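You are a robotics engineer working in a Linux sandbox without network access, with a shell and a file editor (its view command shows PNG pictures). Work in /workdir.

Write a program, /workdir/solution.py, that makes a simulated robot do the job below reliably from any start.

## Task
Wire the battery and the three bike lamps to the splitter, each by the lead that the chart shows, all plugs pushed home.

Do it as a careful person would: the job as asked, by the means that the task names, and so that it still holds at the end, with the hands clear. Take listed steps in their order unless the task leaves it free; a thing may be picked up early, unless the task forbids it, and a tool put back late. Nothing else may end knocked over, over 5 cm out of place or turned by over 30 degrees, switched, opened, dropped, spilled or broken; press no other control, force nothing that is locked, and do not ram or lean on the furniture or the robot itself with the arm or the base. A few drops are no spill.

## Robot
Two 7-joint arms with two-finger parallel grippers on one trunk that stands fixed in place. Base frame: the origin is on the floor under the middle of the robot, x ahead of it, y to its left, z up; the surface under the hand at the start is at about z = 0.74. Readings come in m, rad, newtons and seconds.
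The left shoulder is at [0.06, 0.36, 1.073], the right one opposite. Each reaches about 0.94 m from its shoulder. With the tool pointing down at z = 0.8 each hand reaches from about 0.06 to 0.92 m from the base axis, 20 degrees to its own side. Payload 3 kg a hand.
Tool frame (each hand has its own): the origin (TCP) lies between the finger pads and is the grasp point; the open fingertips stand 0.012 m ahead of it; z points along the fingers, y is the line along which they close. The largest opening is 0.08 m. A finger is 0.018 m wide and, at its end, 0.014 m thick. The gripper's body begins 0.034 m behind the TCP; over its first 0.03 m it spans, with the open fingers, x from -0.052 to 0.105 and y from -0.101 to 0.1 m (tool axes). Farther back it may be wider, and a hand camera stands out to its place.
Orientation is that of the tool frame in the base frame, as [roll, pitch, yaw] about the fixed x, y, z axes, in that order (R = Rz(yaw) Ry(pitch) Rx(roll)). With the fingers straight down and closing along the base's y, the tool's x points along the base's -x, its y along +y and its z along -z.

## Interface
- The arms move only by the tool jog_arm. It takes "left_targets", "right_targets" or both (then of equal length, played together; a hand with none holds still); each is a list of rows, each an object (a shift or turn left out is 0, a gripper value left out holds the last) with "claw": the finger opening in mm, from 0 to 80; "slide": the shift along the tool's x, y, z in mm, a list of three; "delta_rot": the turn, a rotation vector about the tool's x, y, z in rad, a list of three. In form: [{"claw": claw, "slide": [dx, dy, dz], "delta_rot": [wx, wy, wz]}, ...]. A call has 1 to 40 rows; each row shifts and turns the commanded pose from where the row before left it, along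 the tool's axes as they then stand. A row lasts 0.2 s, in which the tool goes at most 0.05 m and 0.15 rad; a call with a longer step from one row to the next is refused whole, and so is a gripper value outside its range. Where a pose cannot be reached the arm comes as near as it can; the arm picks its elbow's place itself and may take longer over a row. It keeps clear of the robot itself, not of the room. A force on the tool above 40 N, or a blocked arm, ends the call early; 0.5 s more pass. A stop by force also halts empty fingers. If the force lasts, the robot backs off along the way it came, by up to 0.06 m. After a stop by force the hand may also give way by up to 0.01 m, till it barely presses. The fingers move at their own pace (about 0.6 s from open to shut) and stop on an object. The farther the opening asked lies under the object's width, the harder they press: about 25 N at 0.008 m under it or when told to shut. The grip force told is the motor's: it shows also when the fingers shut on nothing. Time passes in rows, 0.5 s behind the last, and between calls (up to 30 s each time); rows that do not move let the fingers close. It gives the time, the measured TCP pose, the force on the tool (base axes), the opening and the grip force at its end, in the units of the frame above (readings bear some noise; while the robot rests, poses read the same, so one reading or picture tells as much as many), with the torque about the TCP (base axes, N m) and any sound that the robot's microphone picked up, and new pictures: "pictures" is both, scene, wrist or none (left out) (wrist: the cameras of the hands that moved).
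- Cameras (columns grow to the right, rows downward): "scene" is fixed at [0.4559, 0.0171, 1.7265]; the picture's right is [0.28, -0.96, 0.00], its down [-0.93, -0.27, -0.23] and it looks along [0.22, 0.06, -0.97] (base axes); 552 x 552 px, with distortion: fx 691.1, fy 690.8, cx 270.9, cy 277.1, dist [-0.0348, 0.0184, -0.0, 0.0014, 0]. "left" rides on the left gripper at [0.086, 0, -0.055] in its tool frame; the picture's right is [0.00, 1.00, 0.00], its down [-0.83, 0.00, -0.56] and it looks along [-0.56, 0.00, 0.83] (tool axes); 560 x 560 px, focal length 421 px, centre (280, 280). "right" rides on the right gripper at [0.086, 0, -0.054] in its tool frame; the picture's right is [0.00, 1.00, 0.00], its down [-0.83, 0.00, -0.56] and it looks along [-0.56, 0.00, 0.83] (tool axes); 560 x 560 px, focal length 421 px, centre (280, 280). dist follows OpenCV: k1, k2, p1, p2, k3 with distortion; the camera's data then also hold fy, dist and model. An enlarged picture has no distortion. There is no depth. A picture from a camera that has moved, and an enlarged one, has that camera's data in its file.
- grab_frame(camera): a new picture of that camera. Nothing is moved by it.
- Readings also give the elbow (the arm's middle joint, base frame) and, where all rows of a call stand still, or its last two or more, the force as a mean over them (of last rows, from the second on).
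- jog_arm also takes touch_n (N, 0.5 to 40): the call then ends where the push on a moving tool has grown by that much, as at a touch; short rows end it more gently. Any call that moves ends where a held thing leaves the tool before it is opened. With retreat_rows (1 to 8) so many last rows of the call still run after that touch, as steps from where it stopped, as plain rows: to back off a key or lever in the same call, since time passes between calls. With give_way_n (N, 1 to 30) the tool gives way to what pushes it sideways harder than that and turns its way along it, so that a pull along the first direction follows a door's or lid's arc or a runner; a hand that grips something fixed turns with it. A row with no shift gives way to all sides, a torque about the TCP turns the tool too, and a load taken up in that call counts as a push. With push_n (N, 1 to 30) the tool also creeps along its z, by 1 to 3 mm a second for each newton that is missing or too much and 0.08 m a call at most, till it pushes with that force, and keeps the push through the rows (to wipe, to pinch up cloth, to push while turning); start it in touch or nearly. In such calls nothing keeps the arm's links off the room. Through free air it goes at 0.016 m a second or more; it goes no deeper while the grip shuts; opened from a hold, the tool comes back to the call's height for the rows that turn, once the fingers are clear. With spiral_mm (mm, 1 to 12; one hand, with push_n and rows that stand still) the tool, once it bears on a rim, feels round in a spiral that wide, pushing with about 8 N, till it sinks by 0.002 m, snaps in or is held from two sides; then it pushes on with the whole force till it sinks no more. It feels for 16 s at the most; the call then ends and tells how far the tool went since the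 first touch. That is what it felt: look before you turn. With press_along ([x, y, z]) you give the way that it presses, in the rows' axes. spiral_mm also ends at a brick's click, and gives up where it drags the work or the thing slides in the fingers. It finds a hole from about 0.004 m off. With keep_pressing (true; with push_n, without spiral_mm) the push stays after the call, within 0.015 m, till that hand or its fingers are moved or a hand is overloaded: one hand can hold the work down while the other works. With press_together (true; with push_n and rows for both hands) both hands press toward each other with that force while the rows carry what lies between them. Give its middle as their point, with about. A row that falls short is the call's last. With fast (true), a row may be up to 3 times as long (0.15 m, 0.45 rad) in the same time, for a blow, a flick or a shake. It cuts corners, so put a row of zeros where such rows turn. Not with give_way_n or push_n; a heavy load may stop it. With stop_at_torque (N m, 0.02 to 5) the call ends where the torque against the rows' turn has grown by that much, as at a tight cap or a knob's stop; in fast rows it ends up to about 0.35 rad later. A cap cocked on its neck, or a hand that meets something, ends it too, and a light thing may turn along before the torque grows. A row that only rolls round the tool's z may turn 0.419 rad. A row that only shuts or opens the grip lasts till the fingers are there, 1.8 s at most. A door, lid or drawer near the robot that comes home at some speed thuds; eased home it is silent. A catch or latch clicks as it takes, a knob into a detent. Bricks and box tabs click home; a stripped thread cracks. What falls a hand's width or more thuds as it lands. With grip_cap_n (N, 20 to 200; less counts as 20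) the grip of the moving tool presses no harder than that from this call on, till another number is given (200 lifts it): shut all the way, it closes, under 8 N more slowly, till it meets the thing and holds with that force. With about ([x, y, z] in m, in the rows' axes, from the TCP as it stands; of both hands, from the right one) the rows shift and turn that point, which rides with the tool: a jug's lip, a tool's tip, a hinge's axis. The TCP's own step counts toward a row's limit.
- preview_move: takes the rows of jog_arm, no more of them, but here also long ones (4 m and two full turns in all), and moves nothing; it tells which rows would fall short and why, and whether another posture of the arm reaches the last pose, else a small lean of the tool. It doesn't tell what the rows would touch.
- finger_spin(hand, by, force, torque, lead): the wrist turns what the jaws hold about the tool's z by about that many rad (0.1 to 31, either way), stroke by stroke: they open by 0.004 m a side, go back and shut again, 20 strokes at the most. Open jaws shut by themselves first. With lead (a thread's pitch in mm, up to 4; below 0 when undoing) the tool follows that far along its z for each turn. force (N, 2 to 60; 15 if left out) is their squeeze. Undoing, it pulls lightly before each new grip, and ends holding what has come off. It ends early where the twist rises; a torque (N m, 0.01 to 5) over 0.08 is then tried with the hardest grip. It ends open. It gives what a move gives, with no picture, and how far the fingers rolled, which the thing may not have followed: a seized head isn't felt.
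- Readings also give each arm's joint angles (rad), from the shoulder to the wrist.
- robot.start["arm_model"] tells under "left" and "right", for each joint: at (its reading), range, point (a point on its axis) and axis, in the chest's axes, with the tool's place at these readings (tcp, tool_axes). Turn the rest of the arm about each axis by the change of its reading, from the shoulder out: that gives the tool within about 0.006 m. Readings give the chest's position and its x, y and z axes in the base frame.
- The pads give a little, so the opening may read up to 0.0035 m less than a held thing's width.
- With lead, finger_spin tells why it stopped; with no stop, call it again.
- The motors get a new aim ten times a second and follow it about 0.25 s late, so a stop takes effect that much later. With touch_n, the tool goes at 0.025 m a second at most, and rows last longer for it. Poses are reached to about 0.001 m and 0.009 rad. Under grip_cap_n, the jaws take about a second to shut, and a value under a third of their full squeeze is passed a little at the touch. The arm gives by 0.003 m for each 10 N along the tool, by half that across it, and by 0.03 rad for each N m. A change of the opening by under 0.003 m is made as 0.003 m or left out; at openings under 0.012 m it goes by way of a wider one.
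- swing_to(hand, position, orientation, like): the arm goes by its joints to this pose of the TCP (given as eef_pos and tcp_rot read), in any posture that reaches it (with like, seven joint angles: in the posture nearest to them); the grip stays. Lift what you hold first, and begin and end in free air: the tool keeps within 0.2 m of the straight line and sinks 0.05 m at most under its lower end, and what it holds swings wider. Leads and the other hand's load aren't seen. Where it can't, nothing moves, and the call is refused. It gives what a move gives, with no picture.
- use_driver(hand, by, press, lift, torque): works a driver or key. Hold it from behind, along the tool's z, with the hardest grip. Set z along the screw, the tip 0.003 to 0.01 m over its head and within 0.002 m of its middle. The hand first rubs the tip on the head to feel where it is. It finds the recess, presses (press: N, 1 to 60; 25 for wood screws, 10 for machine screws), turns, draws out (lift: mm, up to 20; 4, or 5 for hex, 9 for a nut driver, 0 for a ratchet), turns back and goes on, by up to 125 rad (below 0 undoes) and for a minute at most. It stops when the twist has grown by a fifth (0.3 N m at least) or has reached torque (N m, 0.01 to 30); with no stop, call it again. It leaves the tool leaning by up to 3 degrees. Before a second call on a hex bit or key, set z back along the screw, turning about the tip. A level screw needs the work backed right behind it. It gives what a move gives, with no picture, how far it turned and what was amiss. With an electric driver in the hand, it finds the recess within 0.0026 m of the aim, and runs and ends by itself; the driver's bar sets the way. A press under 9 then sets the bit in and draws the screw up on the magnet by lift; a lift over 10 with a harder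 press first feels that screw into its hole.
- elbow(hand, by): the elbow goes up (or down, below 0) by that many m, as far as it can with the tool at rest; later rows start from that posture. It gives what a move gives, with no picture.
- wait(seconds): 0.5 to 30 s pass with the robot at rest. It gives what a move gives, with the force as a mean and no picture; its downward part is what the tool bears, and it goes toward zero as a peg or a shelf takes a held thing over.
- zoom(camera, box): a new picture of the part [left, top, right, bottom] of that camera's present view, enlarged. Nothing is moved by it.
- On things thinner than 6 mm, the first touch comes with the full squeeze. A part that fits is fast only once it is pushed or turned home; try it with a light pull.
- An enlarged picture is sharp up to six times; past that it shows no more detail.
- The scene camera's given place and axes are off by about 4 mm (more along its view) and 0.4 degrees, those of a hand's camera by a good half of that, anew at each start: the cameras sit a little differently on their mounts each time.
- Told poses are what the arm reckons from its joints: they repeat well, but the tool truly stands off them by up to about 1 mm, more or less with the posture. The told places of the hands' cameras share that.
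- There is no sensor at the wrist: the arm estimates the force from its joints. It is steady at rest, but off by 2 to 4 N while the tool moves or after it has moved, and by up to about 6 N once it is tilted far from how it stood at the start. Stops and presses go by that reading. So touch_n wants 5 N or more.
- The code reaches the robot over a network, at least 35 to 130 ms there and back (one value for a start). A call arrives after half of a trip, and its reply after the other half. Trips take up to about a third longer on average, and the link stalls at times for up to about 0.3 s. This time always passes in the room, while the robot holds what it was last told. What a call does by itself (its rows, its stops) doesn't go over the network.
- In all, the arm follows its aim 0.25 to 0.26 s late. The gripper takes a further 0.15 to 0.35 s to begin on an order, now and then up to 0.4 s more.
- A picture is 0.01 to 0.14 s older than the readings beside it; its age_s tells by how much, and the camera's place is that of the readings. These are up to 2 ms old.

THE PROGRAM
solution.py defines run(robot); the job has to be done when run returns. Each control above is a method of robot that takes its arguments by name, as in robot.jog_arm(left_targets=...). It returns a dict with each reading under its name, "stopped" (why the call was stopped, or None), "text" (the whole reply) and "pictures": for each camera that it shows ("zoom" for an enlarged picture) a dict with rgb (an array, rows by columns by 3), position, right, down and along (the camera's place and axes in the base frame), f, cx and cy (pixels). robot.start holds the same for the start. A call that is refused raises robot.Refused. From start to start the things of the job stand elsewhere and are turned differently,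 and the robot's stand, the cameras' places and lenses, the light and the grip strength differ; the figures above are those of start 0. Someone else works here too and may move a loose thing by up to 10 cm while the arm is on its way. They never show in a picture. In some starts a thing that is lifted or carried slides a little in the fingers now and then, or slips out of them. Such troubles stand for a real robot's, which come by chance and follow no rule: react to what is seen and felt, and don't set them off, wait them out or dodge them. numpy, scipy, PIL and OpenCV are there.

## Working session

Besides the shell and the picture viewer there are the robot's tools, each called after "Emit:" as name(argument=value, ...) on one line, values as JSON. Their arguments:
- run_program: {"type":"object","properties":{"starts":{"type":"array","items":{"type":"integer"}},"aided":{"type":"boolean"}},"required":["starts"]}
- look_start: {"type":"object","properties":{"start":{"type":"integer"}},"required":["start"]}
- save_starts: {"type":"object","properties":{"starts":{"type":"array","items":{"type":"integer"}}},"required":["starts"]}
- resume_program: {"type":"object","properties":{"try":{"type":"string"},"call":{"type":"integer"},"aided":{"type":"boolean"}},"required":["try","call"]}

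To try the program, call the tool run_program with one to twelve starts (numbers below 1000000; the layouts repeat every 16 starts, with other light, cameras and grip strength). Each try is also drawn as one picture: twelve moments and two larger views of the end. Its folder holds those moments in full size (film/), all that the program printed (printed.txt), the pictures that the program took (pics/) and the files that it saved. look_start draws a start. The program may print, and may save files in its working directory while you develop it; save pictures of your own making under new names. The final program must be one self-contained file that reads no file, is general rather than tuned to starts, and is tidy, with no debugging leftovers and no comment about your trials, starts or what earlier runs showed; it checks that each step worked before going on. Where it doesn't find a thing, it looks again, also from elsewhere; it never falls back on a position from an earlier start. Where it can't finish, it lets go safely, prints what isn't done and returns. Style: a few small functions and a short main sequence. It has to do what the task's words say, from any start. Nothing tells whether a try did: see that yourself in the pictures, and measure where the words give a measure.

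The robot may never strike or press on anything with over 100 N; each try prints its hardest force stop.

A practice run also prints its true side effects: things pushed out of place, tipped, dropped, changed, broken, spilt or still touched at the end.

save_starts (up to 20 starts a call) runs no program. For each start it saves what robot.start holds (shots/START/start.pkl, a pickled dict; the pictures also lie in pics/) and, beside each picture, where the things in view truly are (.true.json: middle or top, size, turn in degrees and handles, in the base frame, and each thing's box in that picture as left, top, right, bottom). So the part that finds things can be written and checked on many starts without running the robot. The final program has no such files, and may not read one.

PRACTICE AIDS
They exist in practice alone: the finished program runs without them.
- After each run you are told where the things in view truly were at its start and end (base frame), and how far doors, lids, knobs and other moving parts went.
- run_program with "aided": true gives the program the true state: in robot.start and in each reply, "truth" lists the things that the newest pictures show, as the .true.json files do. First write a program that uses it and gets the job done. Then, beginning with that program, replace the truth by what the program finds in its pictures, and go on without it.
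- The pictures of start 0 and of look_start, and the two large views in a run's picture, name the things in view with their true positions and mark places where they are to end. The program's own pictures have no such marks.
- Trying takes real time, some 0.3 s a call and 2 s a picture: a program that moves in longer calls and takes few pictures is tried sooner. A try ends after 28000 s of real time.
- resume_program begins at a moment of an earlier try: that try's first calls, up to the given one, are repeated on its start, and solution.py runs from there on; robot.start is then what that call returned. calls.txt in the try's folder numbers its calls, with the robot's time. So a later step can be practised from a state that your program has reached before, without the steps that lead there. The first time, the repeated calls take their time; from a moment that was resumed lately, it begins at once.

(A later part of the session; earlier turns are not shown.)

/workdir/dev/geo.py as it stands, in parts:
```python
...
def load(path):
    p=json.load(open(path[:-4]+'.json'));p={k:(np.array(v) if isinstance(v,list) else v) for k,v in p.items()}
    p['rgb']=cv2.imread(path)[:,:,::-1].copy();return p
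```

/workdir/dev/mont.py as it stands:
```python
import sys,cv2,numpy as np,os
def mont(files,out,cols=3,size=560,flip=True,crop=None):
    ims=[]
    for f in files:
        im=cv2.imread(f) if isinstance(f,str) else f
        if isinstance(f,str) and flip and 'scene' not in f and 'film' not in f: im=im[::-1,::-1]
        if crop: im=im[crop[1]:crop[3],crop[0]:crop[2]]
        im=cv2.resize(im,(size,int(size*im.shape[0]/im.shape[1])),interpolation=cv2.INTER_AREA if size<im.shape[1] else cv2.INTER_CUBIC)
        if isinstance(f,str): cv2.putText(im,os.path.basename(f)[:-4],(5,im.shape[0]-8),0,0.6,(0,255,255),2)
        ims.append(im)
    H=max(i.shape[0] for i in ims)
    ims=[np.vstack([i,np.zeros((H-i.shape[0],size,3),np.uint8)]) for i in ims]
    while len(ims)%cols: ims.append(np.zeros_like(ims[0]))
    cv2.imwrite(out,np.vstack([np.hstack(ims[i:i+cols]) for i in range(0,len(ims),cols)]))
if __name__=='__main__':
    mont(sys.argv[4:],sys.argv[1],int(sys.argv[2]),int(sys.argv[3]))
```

```bash
cd /workdir; cat > dev/calib.py <<'E'
import sys;sys.path.insert(0,'/workdir/dev')
import pickle,glob,numpy as np,cv2
from scipy.spatial.transform import Rotation as Ro
from scipy import ndimage, optimize
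M=[]
for f in sorted(glob.glob('/workdir/runs/004*/log.pkl')):
    for r in pickle.load(open(f,'rb')):
        for h in ['left','right']:
            R=Ro.from_euler('xyz',r[h+'_tcp_rot']).as_matrix();p=r['pictures'][h]
            M.append(np.r_[R.T@(p['position']-r[h+'_eef_pos'])*1000,R.T@p['along'],R.T@p['right'],p['f']])
M=np.array(M);np.set_printoptions(precision=4,suppress=True,linewidth=150);print(M.mean(0),M.std(0))
al=M.mean(0)[3:6];al[1]=0;al/=np.linalg.norm(al);C=M.mean(0)[:3]/1000;C[1]=0
A=np.array([[0,1,0],np.cross(al,[0,1,0]),al]);print(A)
def pt(l80,r80,l30,r30):
    l80,r80,l30,r30=[np.array(q)/3+[0,390]-1/3 for q in (l80,r80,l30,r30)]
    Z=420.7*0.05/((r80[0]-l80[0])-(r30[0]-l30[0]))
    u=(l80[0]+r80[0]+l30[0]+r30[0])/4;v=(l80[1]+r80[1]+l30[1]+r30[1])/4
    X=C+A.T@np.array([(u-280)/420.7*Z,(v-280)/420.7*Z,Z])
    print(X*1000,'out',((r80[0]-l80[0])/2/420.7*Z-0.04)*1000)
pt((207,72),(1550,66),(550,70),(1208,62))
pt((111,253),(1660,253),(505,253),(1265,254))
pt((131,257),(1645,257),(524,257),(1246,257))
pt((209,391),(1557,391),(561,392),(1203,392))
E
python3 dev/calib.py
```

```text
[ 85.6166   0.022  -54.6071  -0.5624   0.0002   0.8269   0.0001   1.      -0.0001 420.7   ] [0.2678 0.3032 0.1854 0.0007 0.0008 0.0005 0.0008 0.     0.0008 0.    ]
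[[ 0.      1.      0.    ]
 [-0.8269  0.     -0.5624]
 [-0.5624  0.      0.8269]]
[9.8759 2.7555 5.2914] out 9.014598540146004
[10.1262  2.8042 -9.224 ] out 9.081115335868189
[10.2164  2.8725 -9.5291] out 7.790404040404049
[-6.8447  2.9391 -9.395 ] out 7.733711048158655
```

```bash
cd /workdir; cat > dev/p1.py <<'E'
import cv2
import numpy as np
from scipy import ndimage, optimize
from scipy.spatial.transform import Rotation

def turn_z(angle):
    return Rotation.from_euler('z', angle).as_matrix()

class View:
    """A picture whose camera is placed in some frame."""

    def __init__(self, picture, origin=np.zeros(3), axes=np.eye(3), shift=np.zeros(3)):
        told = np.array([picture['right'], picture['down'], picture['along']])
        self.axes = told @ axes
        self.eye = (picture['position'] + shift @ told - origin) @ axes
        self.f, self.centre = picture['f'], np.array([picture['cx'], picture['cy']]) - 0.5
        self.rgb = picture['rgb'].astype(np.float32)

    def pixels(self, points):
        local = (points - self.eye) @ self.axes.T
        return self.centre + self.f * local[..., :2] / np.maximum(local[..., 2:], 1e-3)

    def sample(self, image, points):
        uv = self.pixels(points).astype(np.float32)
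        flat = uv if uv.ndim == 3 else uv.reshape(1, -1, 2)
        values = cv2.remap(image, flat, None, cv2.INTER_LINEAR, borderMode=cv2.BORDER_CONSTANT, borderValue=(np.nan,) * 4)
        return values.reshape(points.shape[:-1] + image.shape[2:])

    def shade(self, blur):
        return cv2.GaussianBlur(np.log(self.rgb.mean(axis=2) + 10), (0, 0), blur)

def climb(score, start, steps, tolerance=0.01):
    steps = np.asarray(steps, float)
    simplex = np.vstack([np.zeros(len(steps)), np.eye(len(steps))])
    best = optimize.minimize(lambda p: -score(start + p * steps), simplex[0], method='Nelder-Mead',
                             options={'initial_simplex': simplex, 'xatol': tolerance, 'fatol': np.inf})
    return start + best.x * steps, -best.fun

PAD_EDGES = [  # x, distance from the gripping face, z at both ends; and the way out of the pad
    ((8.3, 9.0, 7.0), (8.5, 9.1, -5.0), (0, 1, 0)),
    ((7.0, 7.8, -6.5), (-7.0, 7.7, -6.4), (0, 1, 0)),
    ((-8.45, 1.5, -6.4), (-8.45, 6.5, -6.4), (-0.6, 0, -0.8)),
    ((7.0, 2.0, 10.6), (7.0, 7.0, 10.6), (0.6, 0, 0.8))]

def pad_offset(view, gap, edges=None):
    inside, outside = [], []
    for a, b, out in edges or PAD_EDGES:
        line = np.linspace(a, b, 12) / 1000 + (0, gap / 2, 0)
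        for side in (1, -1):
            inside.append((line - 0.0003 * np.array(out)) * (1, side, 1))
            outside.append((line + 0.0003 * np.array(out)) * (1, side, 1))
    inside, outside = np.vstack(inside), np.vstack(outside)
    def contrast(image, shift):
        step = view.sample(image, outside - shift) - view.sample(image, inside - shift)
        return np.nan_to_num(np.clip(step, -0.2, 0.6)).mean(axis=-1)
    grid = np.stack(np.meshgrid(*[np.arange(-7, 7.1, 0.7)] * 3), -1).reshape(-1, 1, 3) / 1000
    coarse = grid[np.argmax(contrast(view.shade(2.0), grid)), 0]
    sharp = view.shade(0.8)
    return climb(lambda s: contrast(sharp, s), coarse, [0.0004] * 3)
E
cat > dev/t1.py <<'E'
import sys;sys.path.insert(0,'/workdir/dev')
from p1 import *
import pickle,glob,time
np.set_printoptions(precision=2,suppress=True,linewidth=150)
def tv(r,h): return View(r['pictures'][h],np.array(r[h+'_eef_pos']),Rotation.from_euler('xyz',r[h+'_tcp_rot']).as_matrix())
S=[]
for i in range(16):
    r=pickle.load(open(f'/workdir/shots/{i}/start.pkl','rb'))
    for h in ['left','right']:
        s,q=pad_offset(tv(r,h),r[h+'_finger_gap']);S.append(np.r_[s*1000,q])
S=np.array(S);print(S.mean(0),S.std(0),S.min(0),S.max(0))
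for f in sorted(glob.glob('/workdir/runs/004*/log.pkl'))[:4]:
    L=pickle.load(open(f,'rb'))
    for h in ['left','right']:
        print(f[-15:-8],h,*[np.r_[s*1000,q] for s,q in (pad_offset(tv(r,h),r[h+'_finger_gap']) for r in L[:5])])
E
time python3 dev/t1.py
```

```text
[-0.64 -0.09 -0.4   0.54] [1.62 1.64 2.27 0.04] [-4.1  -3.13 -6.05  0.48] [2.   3.19 5.26 0.6 ]
_start1 left [ 0.43  2.98 -0.49  0.51] [ 0.25  3.01 -0.37  0.5 ] [ 0.55  3.06 -0.44  0.47] [ 0.2   3.31 -0.14  0.54] [-0.04  3.47  0.06  0.53]
_start1 right [-1.77 -0.03  0.65  0.57] [-1.95 -0.2   0.54  0.55] [-2.25 -0.21  0.49  0.53] [-2.17  0.29  0.43  0.57] [-1.79  0.59  0.38  0.59]
_start2 left [-1.58 -0.31 -2.85  0.59] [-1.35 -0.33 -2.91  0.52] [-1.65 -0.32 -3.19  0.47] [-0.81 -0.02 -3.4   0.55] [-1.21 -0.44 -2.59  0.55]
_start2 right [ 0.39  2.4  -1.86  0.57] [ 0.42  1.94 -1.42  0.59] [ 0.58  2.07 -1.77  0.54] [ 0.68  1.91 -1.65  0.57] [ 0.74  1.83 -1.88  0.59]
_start3 left [-3.46  0.54  0.35  0.59] [-3.58  0.46  0.49  0.58] [-4.27  0.08 -0.1   0.48] [-3.91 -0.3   0.48  0.55] [-3.73 -0.26  0.49  0.55]
_start3 right [ 0.59  2.02 -3.65  0.57] [ 0.92  1.51 -3.64  0.56] [ 0.51  1.64 -3.49  0.53] [ 0.22  1.04 -3.22  0.53] [ 0.31  1.07 -3.64  0.57]
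_start5 left [-1.74  0.7  -1.07  0.49] [-1.7   0.78 -1.13  0.54] [-1.74  0.82 -1.35  0.39] [-1.41  0.78 -1.13  0.55] [-2.24  0.8  -0.66  0.42]
_start5 right [-2.82 -2.56 -0.22  0.4 ] [-2.73 -2.92 -0.71  0.56] [-3.03 -2.44 -0.6   0.48] [-5.04 -2.91 -0.24  0.52] [-3.   -2.85 -0.25  0.57]
real	0m9.289s
user	0m7.590s
sys	0m1.411s
```

```bash
cd /workdir; cat > dev/p2.py <<'E'
from p1 import *
SOCKET_Y = np.array([0.2115, 0.127, 0.057, 0.019, -0.019, -0.057, -0.133, -0.211])
SOCKET_Z = 0.042

def face_points(board, y, z):
    x0, y0, z0, yaw = np.moveaxis(np.asarray(board)[..., None, :], -1, 0)
    return np.stack([x0 - np.sin(yaw) * y, y0 + np.cos(yaw) * y, z0 + z + 0 * y], -1)

def ring_pattern(sockets):
    around = np.linspace(0, 2 * np.pi, 24, endpoint=False)
    def circle(radius):
        return (np.add.outer(sockets, radius * np.cos(around)).ravel(),
                np.tile(SOCKET_Z + radius * np.sin(around), len(sockets)))
    return circle(0.0076), [circle(0.0054), circle(0.0096)]

def label_pattern(sockets):
    across = np.linspace(-0.015, 0.015, 5)
    def strip(z):
        return np.add.outer(sockets, across).ravel(), np.full(len(sockets) * 5, SOCKET_Z + z)
    return strip(0.016), [strip(0.002), strip(-0.016), strip(0.027)]

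def pattern_score(views, shades, board, pattern):
    light, darks = pattern
    total = 0
    for view, shade in zip(views, shades):
        dark = np.max([view.sample(shade, face_points(board, *d)) for d in darks], axis=0)
        step = view.sample(shade, face_points(board, *light)) - dark
        total = total + np.nan_to_num(np.clip(step, -0.3, 0.7)).mean(axis=-1)
    return total

def search_board(views, table):
    shades, pattern = [v.shade(2.0) for v in views], label_pattern(SOCKET_Y)
    best = (-np.inf, None)
    for yaw in np.radians(np.arange(-12, 12.1, 1.5)):
        grid = np.stack(np.meshgrid(np.arange(0.5, 0.9, 0.005), np.arange(-0.25, 0.3, 0.008), table, yaw), -1).reshape(-1, 4)
        scores = pattern_score(views, shades, grid, pattern)
        best = max(best, (scores.max(), tuple(grid[scores.argmax()])))
    return np.array(best[1]), best[0]

def refine_board(views, board, sockets=SOCKET_Y):
    pattern = ring_pattern(sockets)
    soft = [v.shade(1.2) for v in views]
    near = np.arange(-3, 4)
    grid = board + np.stack(np.meshgrid(near * 0.0015, np.arange(-5, 6) * 0.0015, near * 0.002, near * 0.006), -1).reshape(-1, 4)
    board = grid[pattern_score(views, soft, grid, pattern).argmax()]
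    return climb(lambda b: pattern_score(views, soft, b, pattern), board, [0.001, 0.001, 0.001, 0.004])
E
cat > dev/t2.py <<'E'
import sys;sys.path.insert(0,'/workdir/dev')
from p2 import *
import pickle,glob,time
np.set_printoptions(precision=4,suppress=True,linewidth=170)
def tv(r,h): return View(r['pictures'][h],np.array(r[h+'_eef_pos']),Rotation.from_euler('xyz',r[h+'_tcp_rot']).as_matrix())
out={};D=[]
for f in sorted(glob.glob('/workdir/runs/004*/log.pkl')):
    L=pickle.load(open(f,'rb'))
    sh={h:np.median([tv(r,h).axes@pad_offset(tv(r,h),r[h+'_finger_gap'])[0] for r in L[:3]],0) for h in ['left','right']}
    V=lambda k:[View(L[k]['pictures'][h],shift=sh[h]) for h in ['left','right']]
    t=time.time();b,q=search_board(V(0),0.74);t1=time.time()-t
    b2,q2=refine_board(V(1),b)
    print(f[-15:-8],b,round(q,2),b2,round(q2,2),round(t1,1),round(time.time()-t-t1,1))
    d=np.full((2,8,2),np.nan)
    for j,v in enumerate(V(1)):
        s=[v.shade(0.9)]
        for i,y in enumerate(SOCKET_Y):
            uv=v.pixels(face_points(b2,np.array([y]),0.042))[0]
            if 25<uv[0]<535:
                e,qq=climb(lambda e:pattern_score([v],s,b2+[0,e[0],e[1],0],ring_pattern(np.array([y]))),np.zeros(2),[0.0005]*2)
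                d[j,i]=e*1000
    D.append(d);out[f]=(sh,b2)
np.set_printoptions(precision=2)
D=np.array(D);print(np.nanmean(D,0)[...,0],np.nanstd(D,0)[...,0],np.nanmean(D,0)[...,1],np.nanstd(D,0)[...,1],sep='\n')
pickle.dump(out,open('/tmp/boards.pkl','wb'))
E
time python3 dev/t2.py 2>&1 | grep -v -i warn
```

```text
  D=np.array(D);print(np.nanmean(D,0)[...,0],np.nanstd(D,0)[...,0],np.nanmean(D,0)[...,1],np.nanstd(D,0)[...,1],sep='\n')
  var = nanvar(a, axis=axis, dtype=dtype, out=out, ddof=ddof,
_start1 [0.665 0.03  0.74  0.   ] 0.71 [0.6611 0.0303 0.7414 0.0025] 0.47 1.2 0.3
_start2 [ 0.61  -0.018  0.74   0.   ] 0.68 [ 0.6131 -0.0191  0.7422  0.0033] 0.44 1.2 0.2
_start3 [0.61 0.03 0.74 0.  ] 0.74 [0.6133 0.0291 0.739  0.0023] 0.38 1.2 0.3
_start5 [0.76  0.078 0.74  0.   ] 0.48 [ 0.7613  0.0798  0.7408 -0.0041] 0.46 1.2 0.3
_start6 [ 0.61  -0.018  0.74   0.   ] 0.72 [ 0.6106 -0.0199  0.7417  0.0038] 0.4 1.1 0.2
_start9 [ 0.615 -0.018  0.74   0.   ] 0.75 [ 0.6136 -0.0194  0.7416  0.0068] 0.54 1.2 0.3
[[ 0.17  0.86  0.02 -0.09   nan   nan   nan   nan]
 [  nan   nan -0.1  -0.13  0.01  0.03  0.19 -0.8 ]]
[[0.92 0.58 0.24 0.07  nan  nan  nan  nan]
 [ nan  nan 0.14 0.14 0.23 0.11 0.44 0.85]]
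[[ 0.23  0.02 -0.4  -0.16   nan   nan   nan   nan]
 [  nan   nan  0.04 -0.02  0.02 -0.02  0.17  0.11]]
[[0.55 0.55 0.28 0.24  nan  nan  nan  nan]
 [ nan  nan 0.41 0.3  0.05 0.04 0.21 0.42]]
real	0m13.420s
user	0m12.542s
sys	0m1.314s
```

```bash
cd /workdir; cat > dev/t3.py <<'E'
import sys;sys.path.insert(0,'/workdir/dev')
from p2 import *
import pickle,glob,time
np.set_printoptions(precision=4,suppress=True,linewidth=170)
B=pickle.load(open('/tmp/boards.pkl','rb'))
SY=np.array([0.212, 0.128, 0.057, 0.019, -0.019, -0.057, -0.133, -0.212])
ims=[]
for f,(sh,b) in B.items():
    L=pickle.load(open(f,'rb'))
    bs=[refine_board([View(L[1]['pictures'][h],shift=sh[h])],b,SY[s])[0] for h,s in (('left',slice(0,4)),('right',slice(4,8)))]
    print(*bs)
    b=np.mean(bs,0);B[f]=(sh,b)
    X,Y=np.meshgrid(np.arange(0.03,-0.34,-0.001),np.arange(0.48,-0.40,-0.001),indexing='ij')
    P=np.stack([X,Y,0*X+0.004],-1)
    ms=[]
    for h in ['left','right']:
        v=View(L[2]['pictures'][h],b[:3],turn_z(b[3]),sh[h]);ms.append(v.sample(v.rgb,P))
    m=np.where(((Y>0)&~np.isnan(ms[0][...,0])|np.isnan(ms[1][...,0]))[...,None],ms[0],ms[1])
    m=np.nan_to_num(m).astype(np.uint8)
    for u in (0,100,150,200,250,300): m[30+u,::4]=(255,255,255)
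    for v in range(-300,401,100): m[::4,480-v]=(255,255,255)
    ims.append(m[:,:,::-1])
pickle.dump(B,open('/tmp/boards.pkl','wb'))
cv2.imwrite('/tmp/m.png',np.vstack([np.hstack(ims[i:i+2]) for i in (0,2,4)]))
E
python3 dev/t3.py
```

```text
[ 0.6606  0.0299  0.7406 -0.0097] [0.6617 0.0306 0.7409 0.0061]
[ 0.6128 -0.0192  0.7416  0.0017] [ 0.6135 -0.019   0.7424 -0.0002]
[ 0.6112  0.0303  0.7402 -0.0054] [0.6122 0.0287 0.74   0.0032]
[0.7625 0.0791 0.742  0.0063] [0.7612 0.0798 0.7406 0.0024]
[ 0.6104 -0.022   0.7405 -0.0084] [ 0.6122 -0.0194  0.7406  0.0018]
[ 0.6137 -0.0195  0.7415  0.0089] [ 0.6131 -0.0198  0.742   0.0038]
```

View /tmp/m.png

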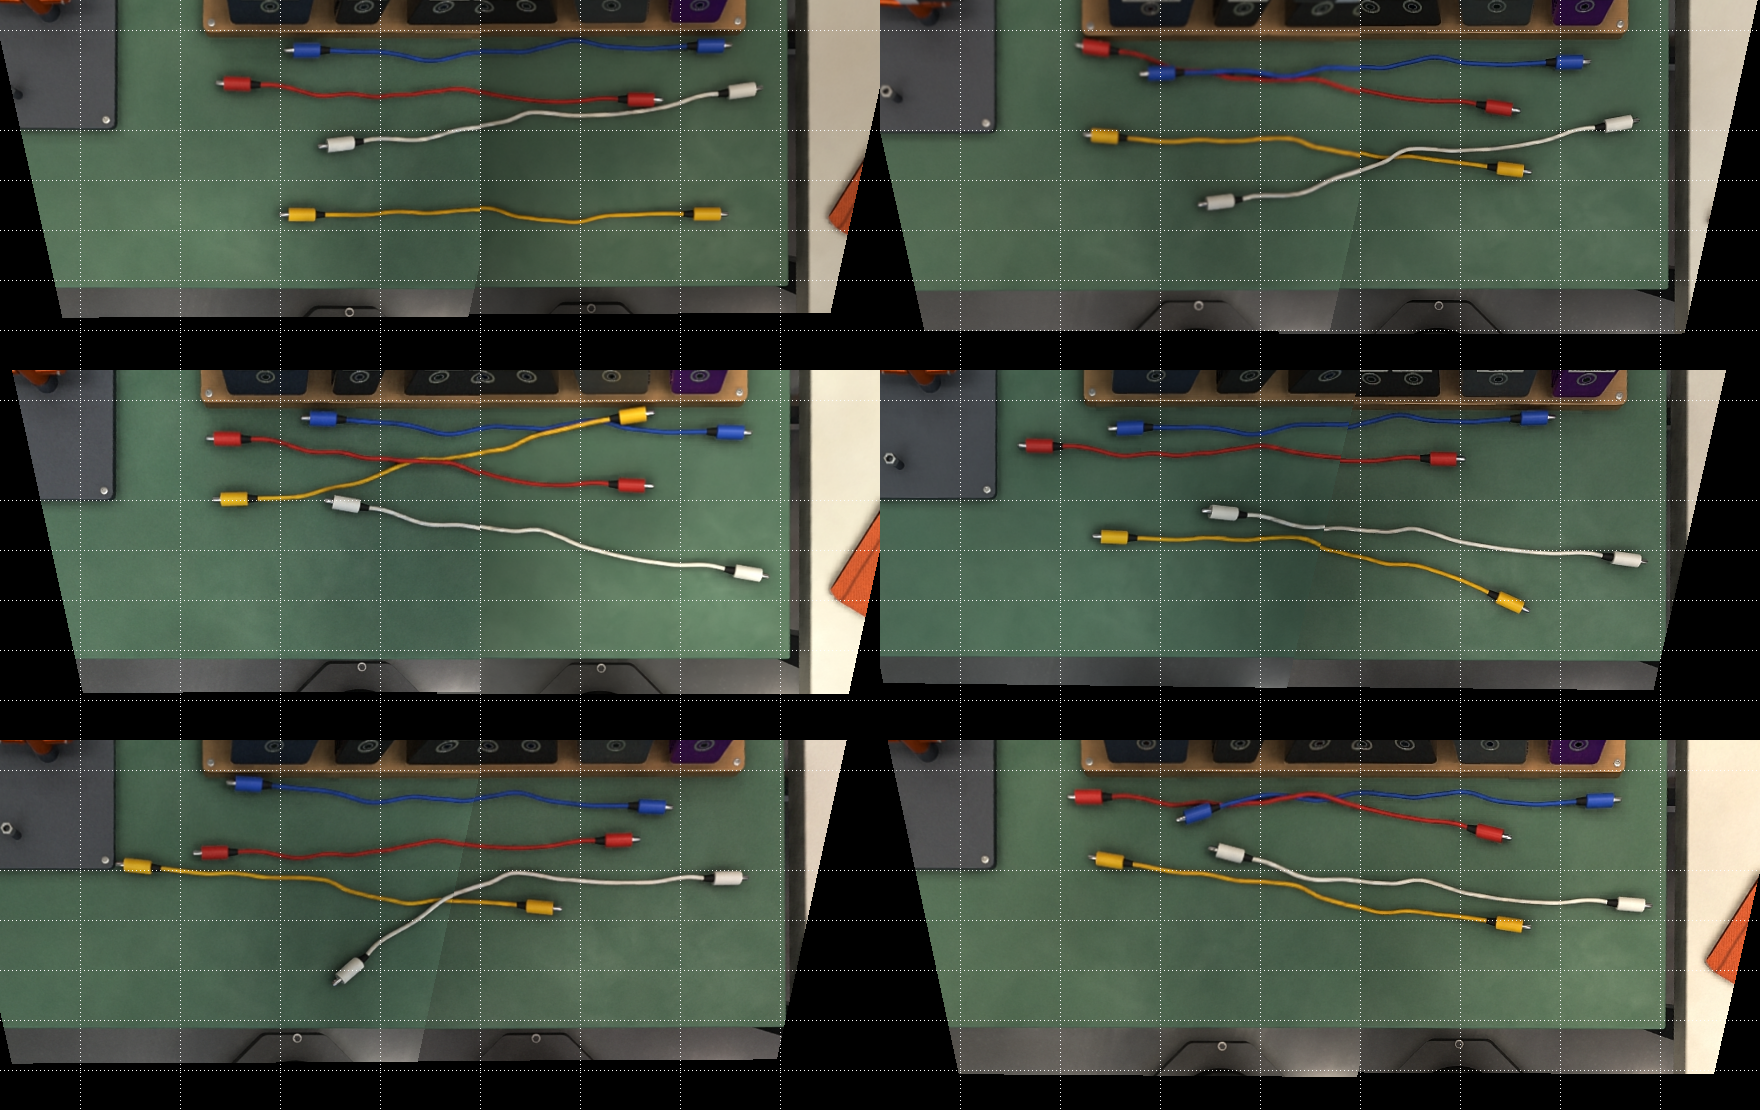

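```bash
cd /workdir; cat > dev/t4.py <<'E'
import sys;sys.path.insert(0,'/workdir/dev')
from p2 import *
import pickle,glob,time
np.set_printoptions(precision=2,suppress=True,linewidth=170)
B=pickle.load(open('/tmp/boards.pkl','rb'))
S={};T=[]
ims=[]
for f,(sh,b) in B.items():
    L=pickle.load(open(f,'rb'))
    for k,r in enumerate(L):
      for h in ['left','right']:
        v=View(r['pictures'][h],shift=sh[h]);im=cv2.GaussianBlur(v.rgb,(0,0),0.8)
        g=(im[...,1]>1.15*im[...,0])&(im[...,1]>1.05*im[...,2])&(im[...,1]>30)
        tab=np.median(im[g],0);T.append(tab)
        if k==3 and len(ims)<8: ims.append(r['pictures'][h]['rgb'][::-1,::-1,::-1])
        S.setdefault('table',[]).extend(im[g][::500]/tab)
        for t in r['truth']:
            if t['name'].endswith('plug') and k>=2:
                a=np.radians(t['yaw']+90);d=np.array([np.cos(a),np.sin(a),0]);n=np.array([-d[1],d[0],0])
                P=np.array([t['centre']+d*s+n*w+[0,0,0.003] for s in (-0.005,0,0.005) for w in (-0.003,0,0.003)])
                uv=v.pixels(P)
                if (uv>10).all() and (uv[:,1]<390).all() and (uv[:,0]<550).all(): S.setdefault(t['name'],[]).extend(v.sample(im,P)/tab)
T=np.array(T);print(T.min(0),T.max(0),np.percentile(T[:,0]/T[:,1],[0,50,100]),np.percentile(T[:,2]/T[:,1],[0,50,100]))
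for k,c in S.items():
    c=np.array(c);q=[1,10,50,90,99]
    print(k,len(c),'G',np.percentile(c[:,1],q),'R/G',np.percentile(c[:,0]/c[:,1],q),'B/G',np.percentile(c[:,2]/c[:,1],q))
import mont;mont.mont(ims,'/tmp/m.png',4,400)
E
python3 dev/t4.py
```

```text
[45.8  57.89 45.44] [ 85.93 111.8   89.2 ] [0.72 0.77 0.8 ] [0.77 0.8  0.83]
table 23860 G [0.48 0.75 1.   1.17 1.42] R/G [0.95 0.98 1.   1.03 1.08] B/G [0.95 0.98 1.   1.02 1.05]
blue plug 270 G [0.42 0.51 0.71 0.89 1.  ] R/G [0.59 0.64 0.78 0.9  0.95] B/G [2.34 2.45 2.66 2.84 2.92]
red plug 252 G [0.21 0.29 0.45 0.61 0.75] R/G [3.5  4.   4.97 5.84 6.66] B/G [0.96 1.02 1.09 1.13 1.14]
white plug 225 G [1.54 1.73 2.07 2.36 2.47] R/G [1.27 1.32 1.35 1.38 1.4 ] B/G [1.1  1.11 1.17 1.2  1.21]
yellow plug 144 G [1.05 1.3  1.65 1.86 2.04] R/G [1.6  1.67 1.72 1.82 1.86] B/G [0.1  0.19 0.25 0.32 0.44]
```

View /tmp/m.png

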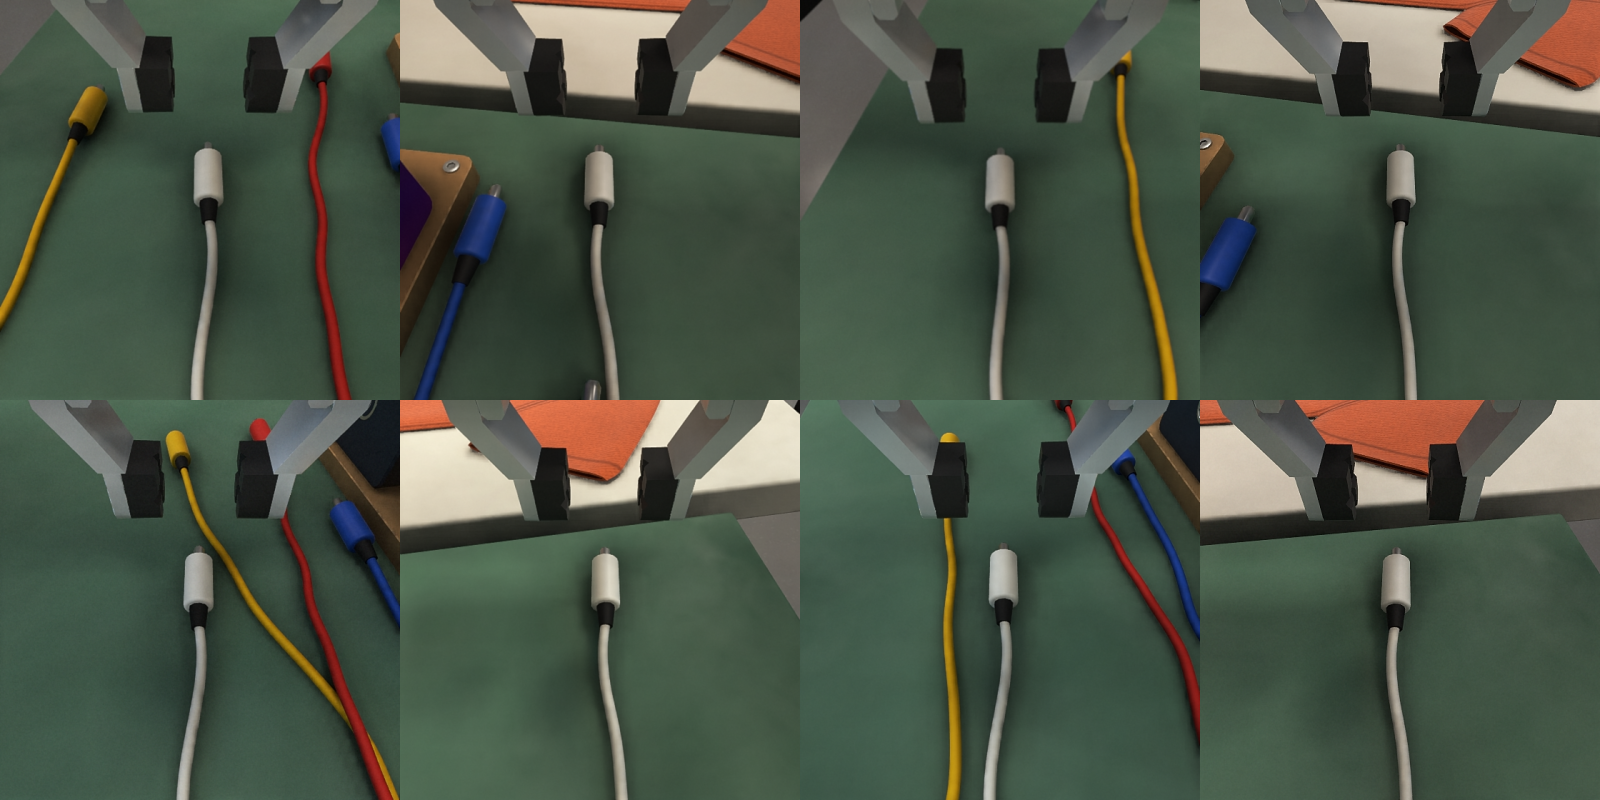

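```bash
cd /workdir; cat > dev/p3.py <<'E'
from p2 import *
from collections import namedtuple
COLOURS=('red','yellow','blue','white')
PLUG_R, PLUG_HALF = 0.0065, 0.013
Plug = namedtuple('Plug', 'colour at heading')

def table_colour(rgb):
    red, green, blue = np.moveaxis(rgb, -1, 0)
    return np.median(rgb[(green > 1.15 * red) & (green > 1.05 * blue) & (green > 30)], axis=0)

def colour_masks(rgb, table):
    image = cv2.GaussianBlur(rgb, (0, 0), 0.7) / table + 0.02
    level = image[..., 1]
    warm, cool = image[..., 0] / level, image[..., 2] / level
    grey = (warm > 1.14) & (warm < 1.6) & (cool > 0.95) & (cool < 1.45)
    masks = {'red': (warm > 2.2) & (cool > 0.8) & (cool < 1.6),
             'yellow': (warm > 1.3) & (warm < 2.3) & (cool < 0.52),
             'blue': (cool > 1.7) & (warm < 1.2),
             'white': grey & (level > 0.9),
             'black': (warm > 1.1) & (warm < 1.9) & (cool > 0.95) & (cool < 1.7) & (level < 0.5),
             'table': (abs(warm - 1) < 0.13) & (abs(cool - 1) < 0.16)}
    return {name: mask.astype(np.float32) for name, mask in masks.items()}

def direction(heading, pitch=0.0):
    return np.array([np.cos(heading) * np.cos(pitch), np.sin(heading) * np.cos(pitch), np.sin(pitch)])

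def body_outline(eye, at, axis, grow):
    ray = at - eye
    side = np.cross(axis, ray)
    side /= np.linalg.norm(side)
    over = np.cross(side, axis) * -np.sign(ray @ axis)
    radius, half = PLUG_R + grow, PLUG_HALF + grow
    run = np.linspace(-0.011, 0.012, 8)[:, None]
    front = np.linspace(-1.2, 1.2, 9)[:, None]
    rear = np.array([-1.15, -1.0, -0.85, 0.85, 1.0, 1.15])[:, None]
    return at + np.vstack([run * axis + radius * side, run * axis - radius * side,
                           half * axis + radius * (np.sin(front) * side + np.cos(front) * over),
                           -(half - 0.0005) * axis + (radius - 0.0005) * (np.sin(rear) * side - np.cos(rear) * over)])

def plug_score(view, paint, black, at, axis, band):
    edge = view.sample(paint, body_outline(view.eye, at, axis, -band)) - view.sample(paint, body_outline(view.eye, at, axis, band))
    sleeve = view.sample(black, at - np.outer([0.018, 0.020, 0.022], axis))
    cable = view.sample(paint, at - np.outer([0.027, 0.029, 0.031], axis)) - view.sample(paint, at + np.outer([0.025, 0.027, 0.029], axis))
    return np.nan_to_num(0.7 * edge.mean() + 0.2 * sleeve.mean() + 0.1 * cable.mean())

def fit_plug(view, masks, colour, at, headings):
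    scale = view.f / np.linalg.norm(at - view.eye)
    paint, black = (cv2.GaussianBlur(masks[name], (0, 0), 0.0007 * scale) for name in (colour, 'black'))
    def score(p, band):
        return plug_score(view, paint, black, np.array([p[0], p[1], at[2]]), direction(p[2]), band)
    guesses = sorted(([at[0], at[1], h] for h in headings), key=lambda p: -score(p, 0.003))
    rough = max((climb(lambda p: score(p, 0.003), np.array(g), [0.003, 0.003, 0.15], 0.1) for g in guesses[:4]), key=lambda r: r[1])[0]
    fine = climb(lambda p: score(p, 0.001), rough, [0.0007, 0.0007, 0.04], 0.05)[0]
    return Plug(colour, np.array([fine[0], fine[1], at[2]]), fine[2]), score(fine, 0.002)

GRID = np.stack(np.meshgrid(np.arange(-0.36, -0.008, 0.001), np.arange(-0.42, 0.52, 0.001), [0.004], indexing='ij'), -1)[:, :, 0]

def find_plugs(view, masks, area):
    found = []
    for colour in COLOURS:
        flat = (view.sample(masks[colour], GRID) > 0.5) & area
        cores, count = ndimage.label(ndimage.distance_transform_edt(flat) > 4.2)
        for index in range(1, count + 1):
            core = GRID[cores == index]
            if 15 < len(core) < 500:
                plug, score = fit_plug(view, masks, colour, np.r_[core.mean(axis=0)[:2], PLUG_R], np.arange(0, 2 * np.pi, np.pi / 8))
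                found.append((score, plug))
    return found
E
cat > dev/t5.py <<'E'
import sys;sys.path.insert(0,'/workdir/dev')
from p3 import *
import pickle,glob,time
np.set_printoptions(precision=2,suppress=True,linewidth=170)
B=pickle.load(open('/tmp/boards.pkl','rb'))
E1=[];E2=[];ims=[]
pal={'red':(0,0,255),'yellow':(0,255,255),'blue':(255,80,0),'white':(255,255,255),'black':(0,0,0),'table':(60,110,60)}
for f,(sh,b) in B.items():
    L=pickle.load(open(f,'rb'));Rb=turn_z(b[3]);o=np.r_[b[:2],0.74]
    def err(p,r):
        w=o+Rb@p.at;T=[t for t in r['truth'] if t['name']==p.colour+' plug'];t=min(T,key=lambda t:np.linalg.norm(w-t['centre']))
        a=np.radians(t['yaw']+90);e=turn_z(a).T@(w-t['centre'])*1000
        return np.r_[e[:2],(np.degrees(p.heading+b[3]-a)+180)%360-180]
    for h in ['left','right']:
        v=View(L[2]['pictures'][h],o,Rb,sh[h]);tab=table_colour(v.rgb);m=colour_masks(v.rgb,tab)
        t=time.time();F=find_plugs(v,m,(GRID[...,1]>-0.31)&(GRID[...,0]>-0.257))
        for s,p in F:
            e=err(p,L[2]);E1.append(np.r_[e,s])
            if s<0.8 or abs(e).max()>4: print(f[-15:-8],h,p.colour,p.at*100,round(s,2),e)
        for k in range(3,len(L)):
            v2=View(L[k]['pictures'][h],o,Rb,sh[h]);m2=colour_masks(v2.rgb,tab);c=['white','red','blue'][k-3]
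            tcp=(np.array(L[k][h+'_eef_pos'])-o)@Rb
            C=[p for s,p in F if p.colour==c and np.linalg.norm(p.at[:2]-tcp[:2])<0.02]
            if C:
                p,s=fit_plug(v2,m2,c,C[0].at,[C[0].heading]);e=err(p,L[k]);E2.append(np.r_[e,s])
                if s<0.8 or abs(e).max()>3: print('hover',f[-15:-8],h,c,round(s,2),e)
            if k==3 and f[-9] in '13' : 
              for mm in (m,m2):
                im=np.full((560,560,3),(160,0,160),np.uint8)
                for n in mm: im[mm[n]>0]=pal[n]
                ims.append(im[::-1,::-1])
print(time.time()-t)
for E in (E1,E2): E=np.array(E);print(len(E),np.median(E,0),E.std(0))
import mont;mont.mont(ims,'/tmp/m.png',4,420)
E
time python3 dev/t5.py
```

```text
hover _start2 left white 0.96 [ 3.62 -0.15  0.6 ]
_start5 right white [-11.44  13.93   0.65] 0.0 [  0.23   0.23 -83.75]
0.417827844619751
49 [ 0.68 -0.02  0.14  0.94] [ 1.33  1.37 11.89  0.13]
36 [ 1.83 -0.2  -0.05  0.95] [0.65 0.63 0.5  0.02]
real	0m5.729s
user	0m5.508s
sys	0m0.329s
```

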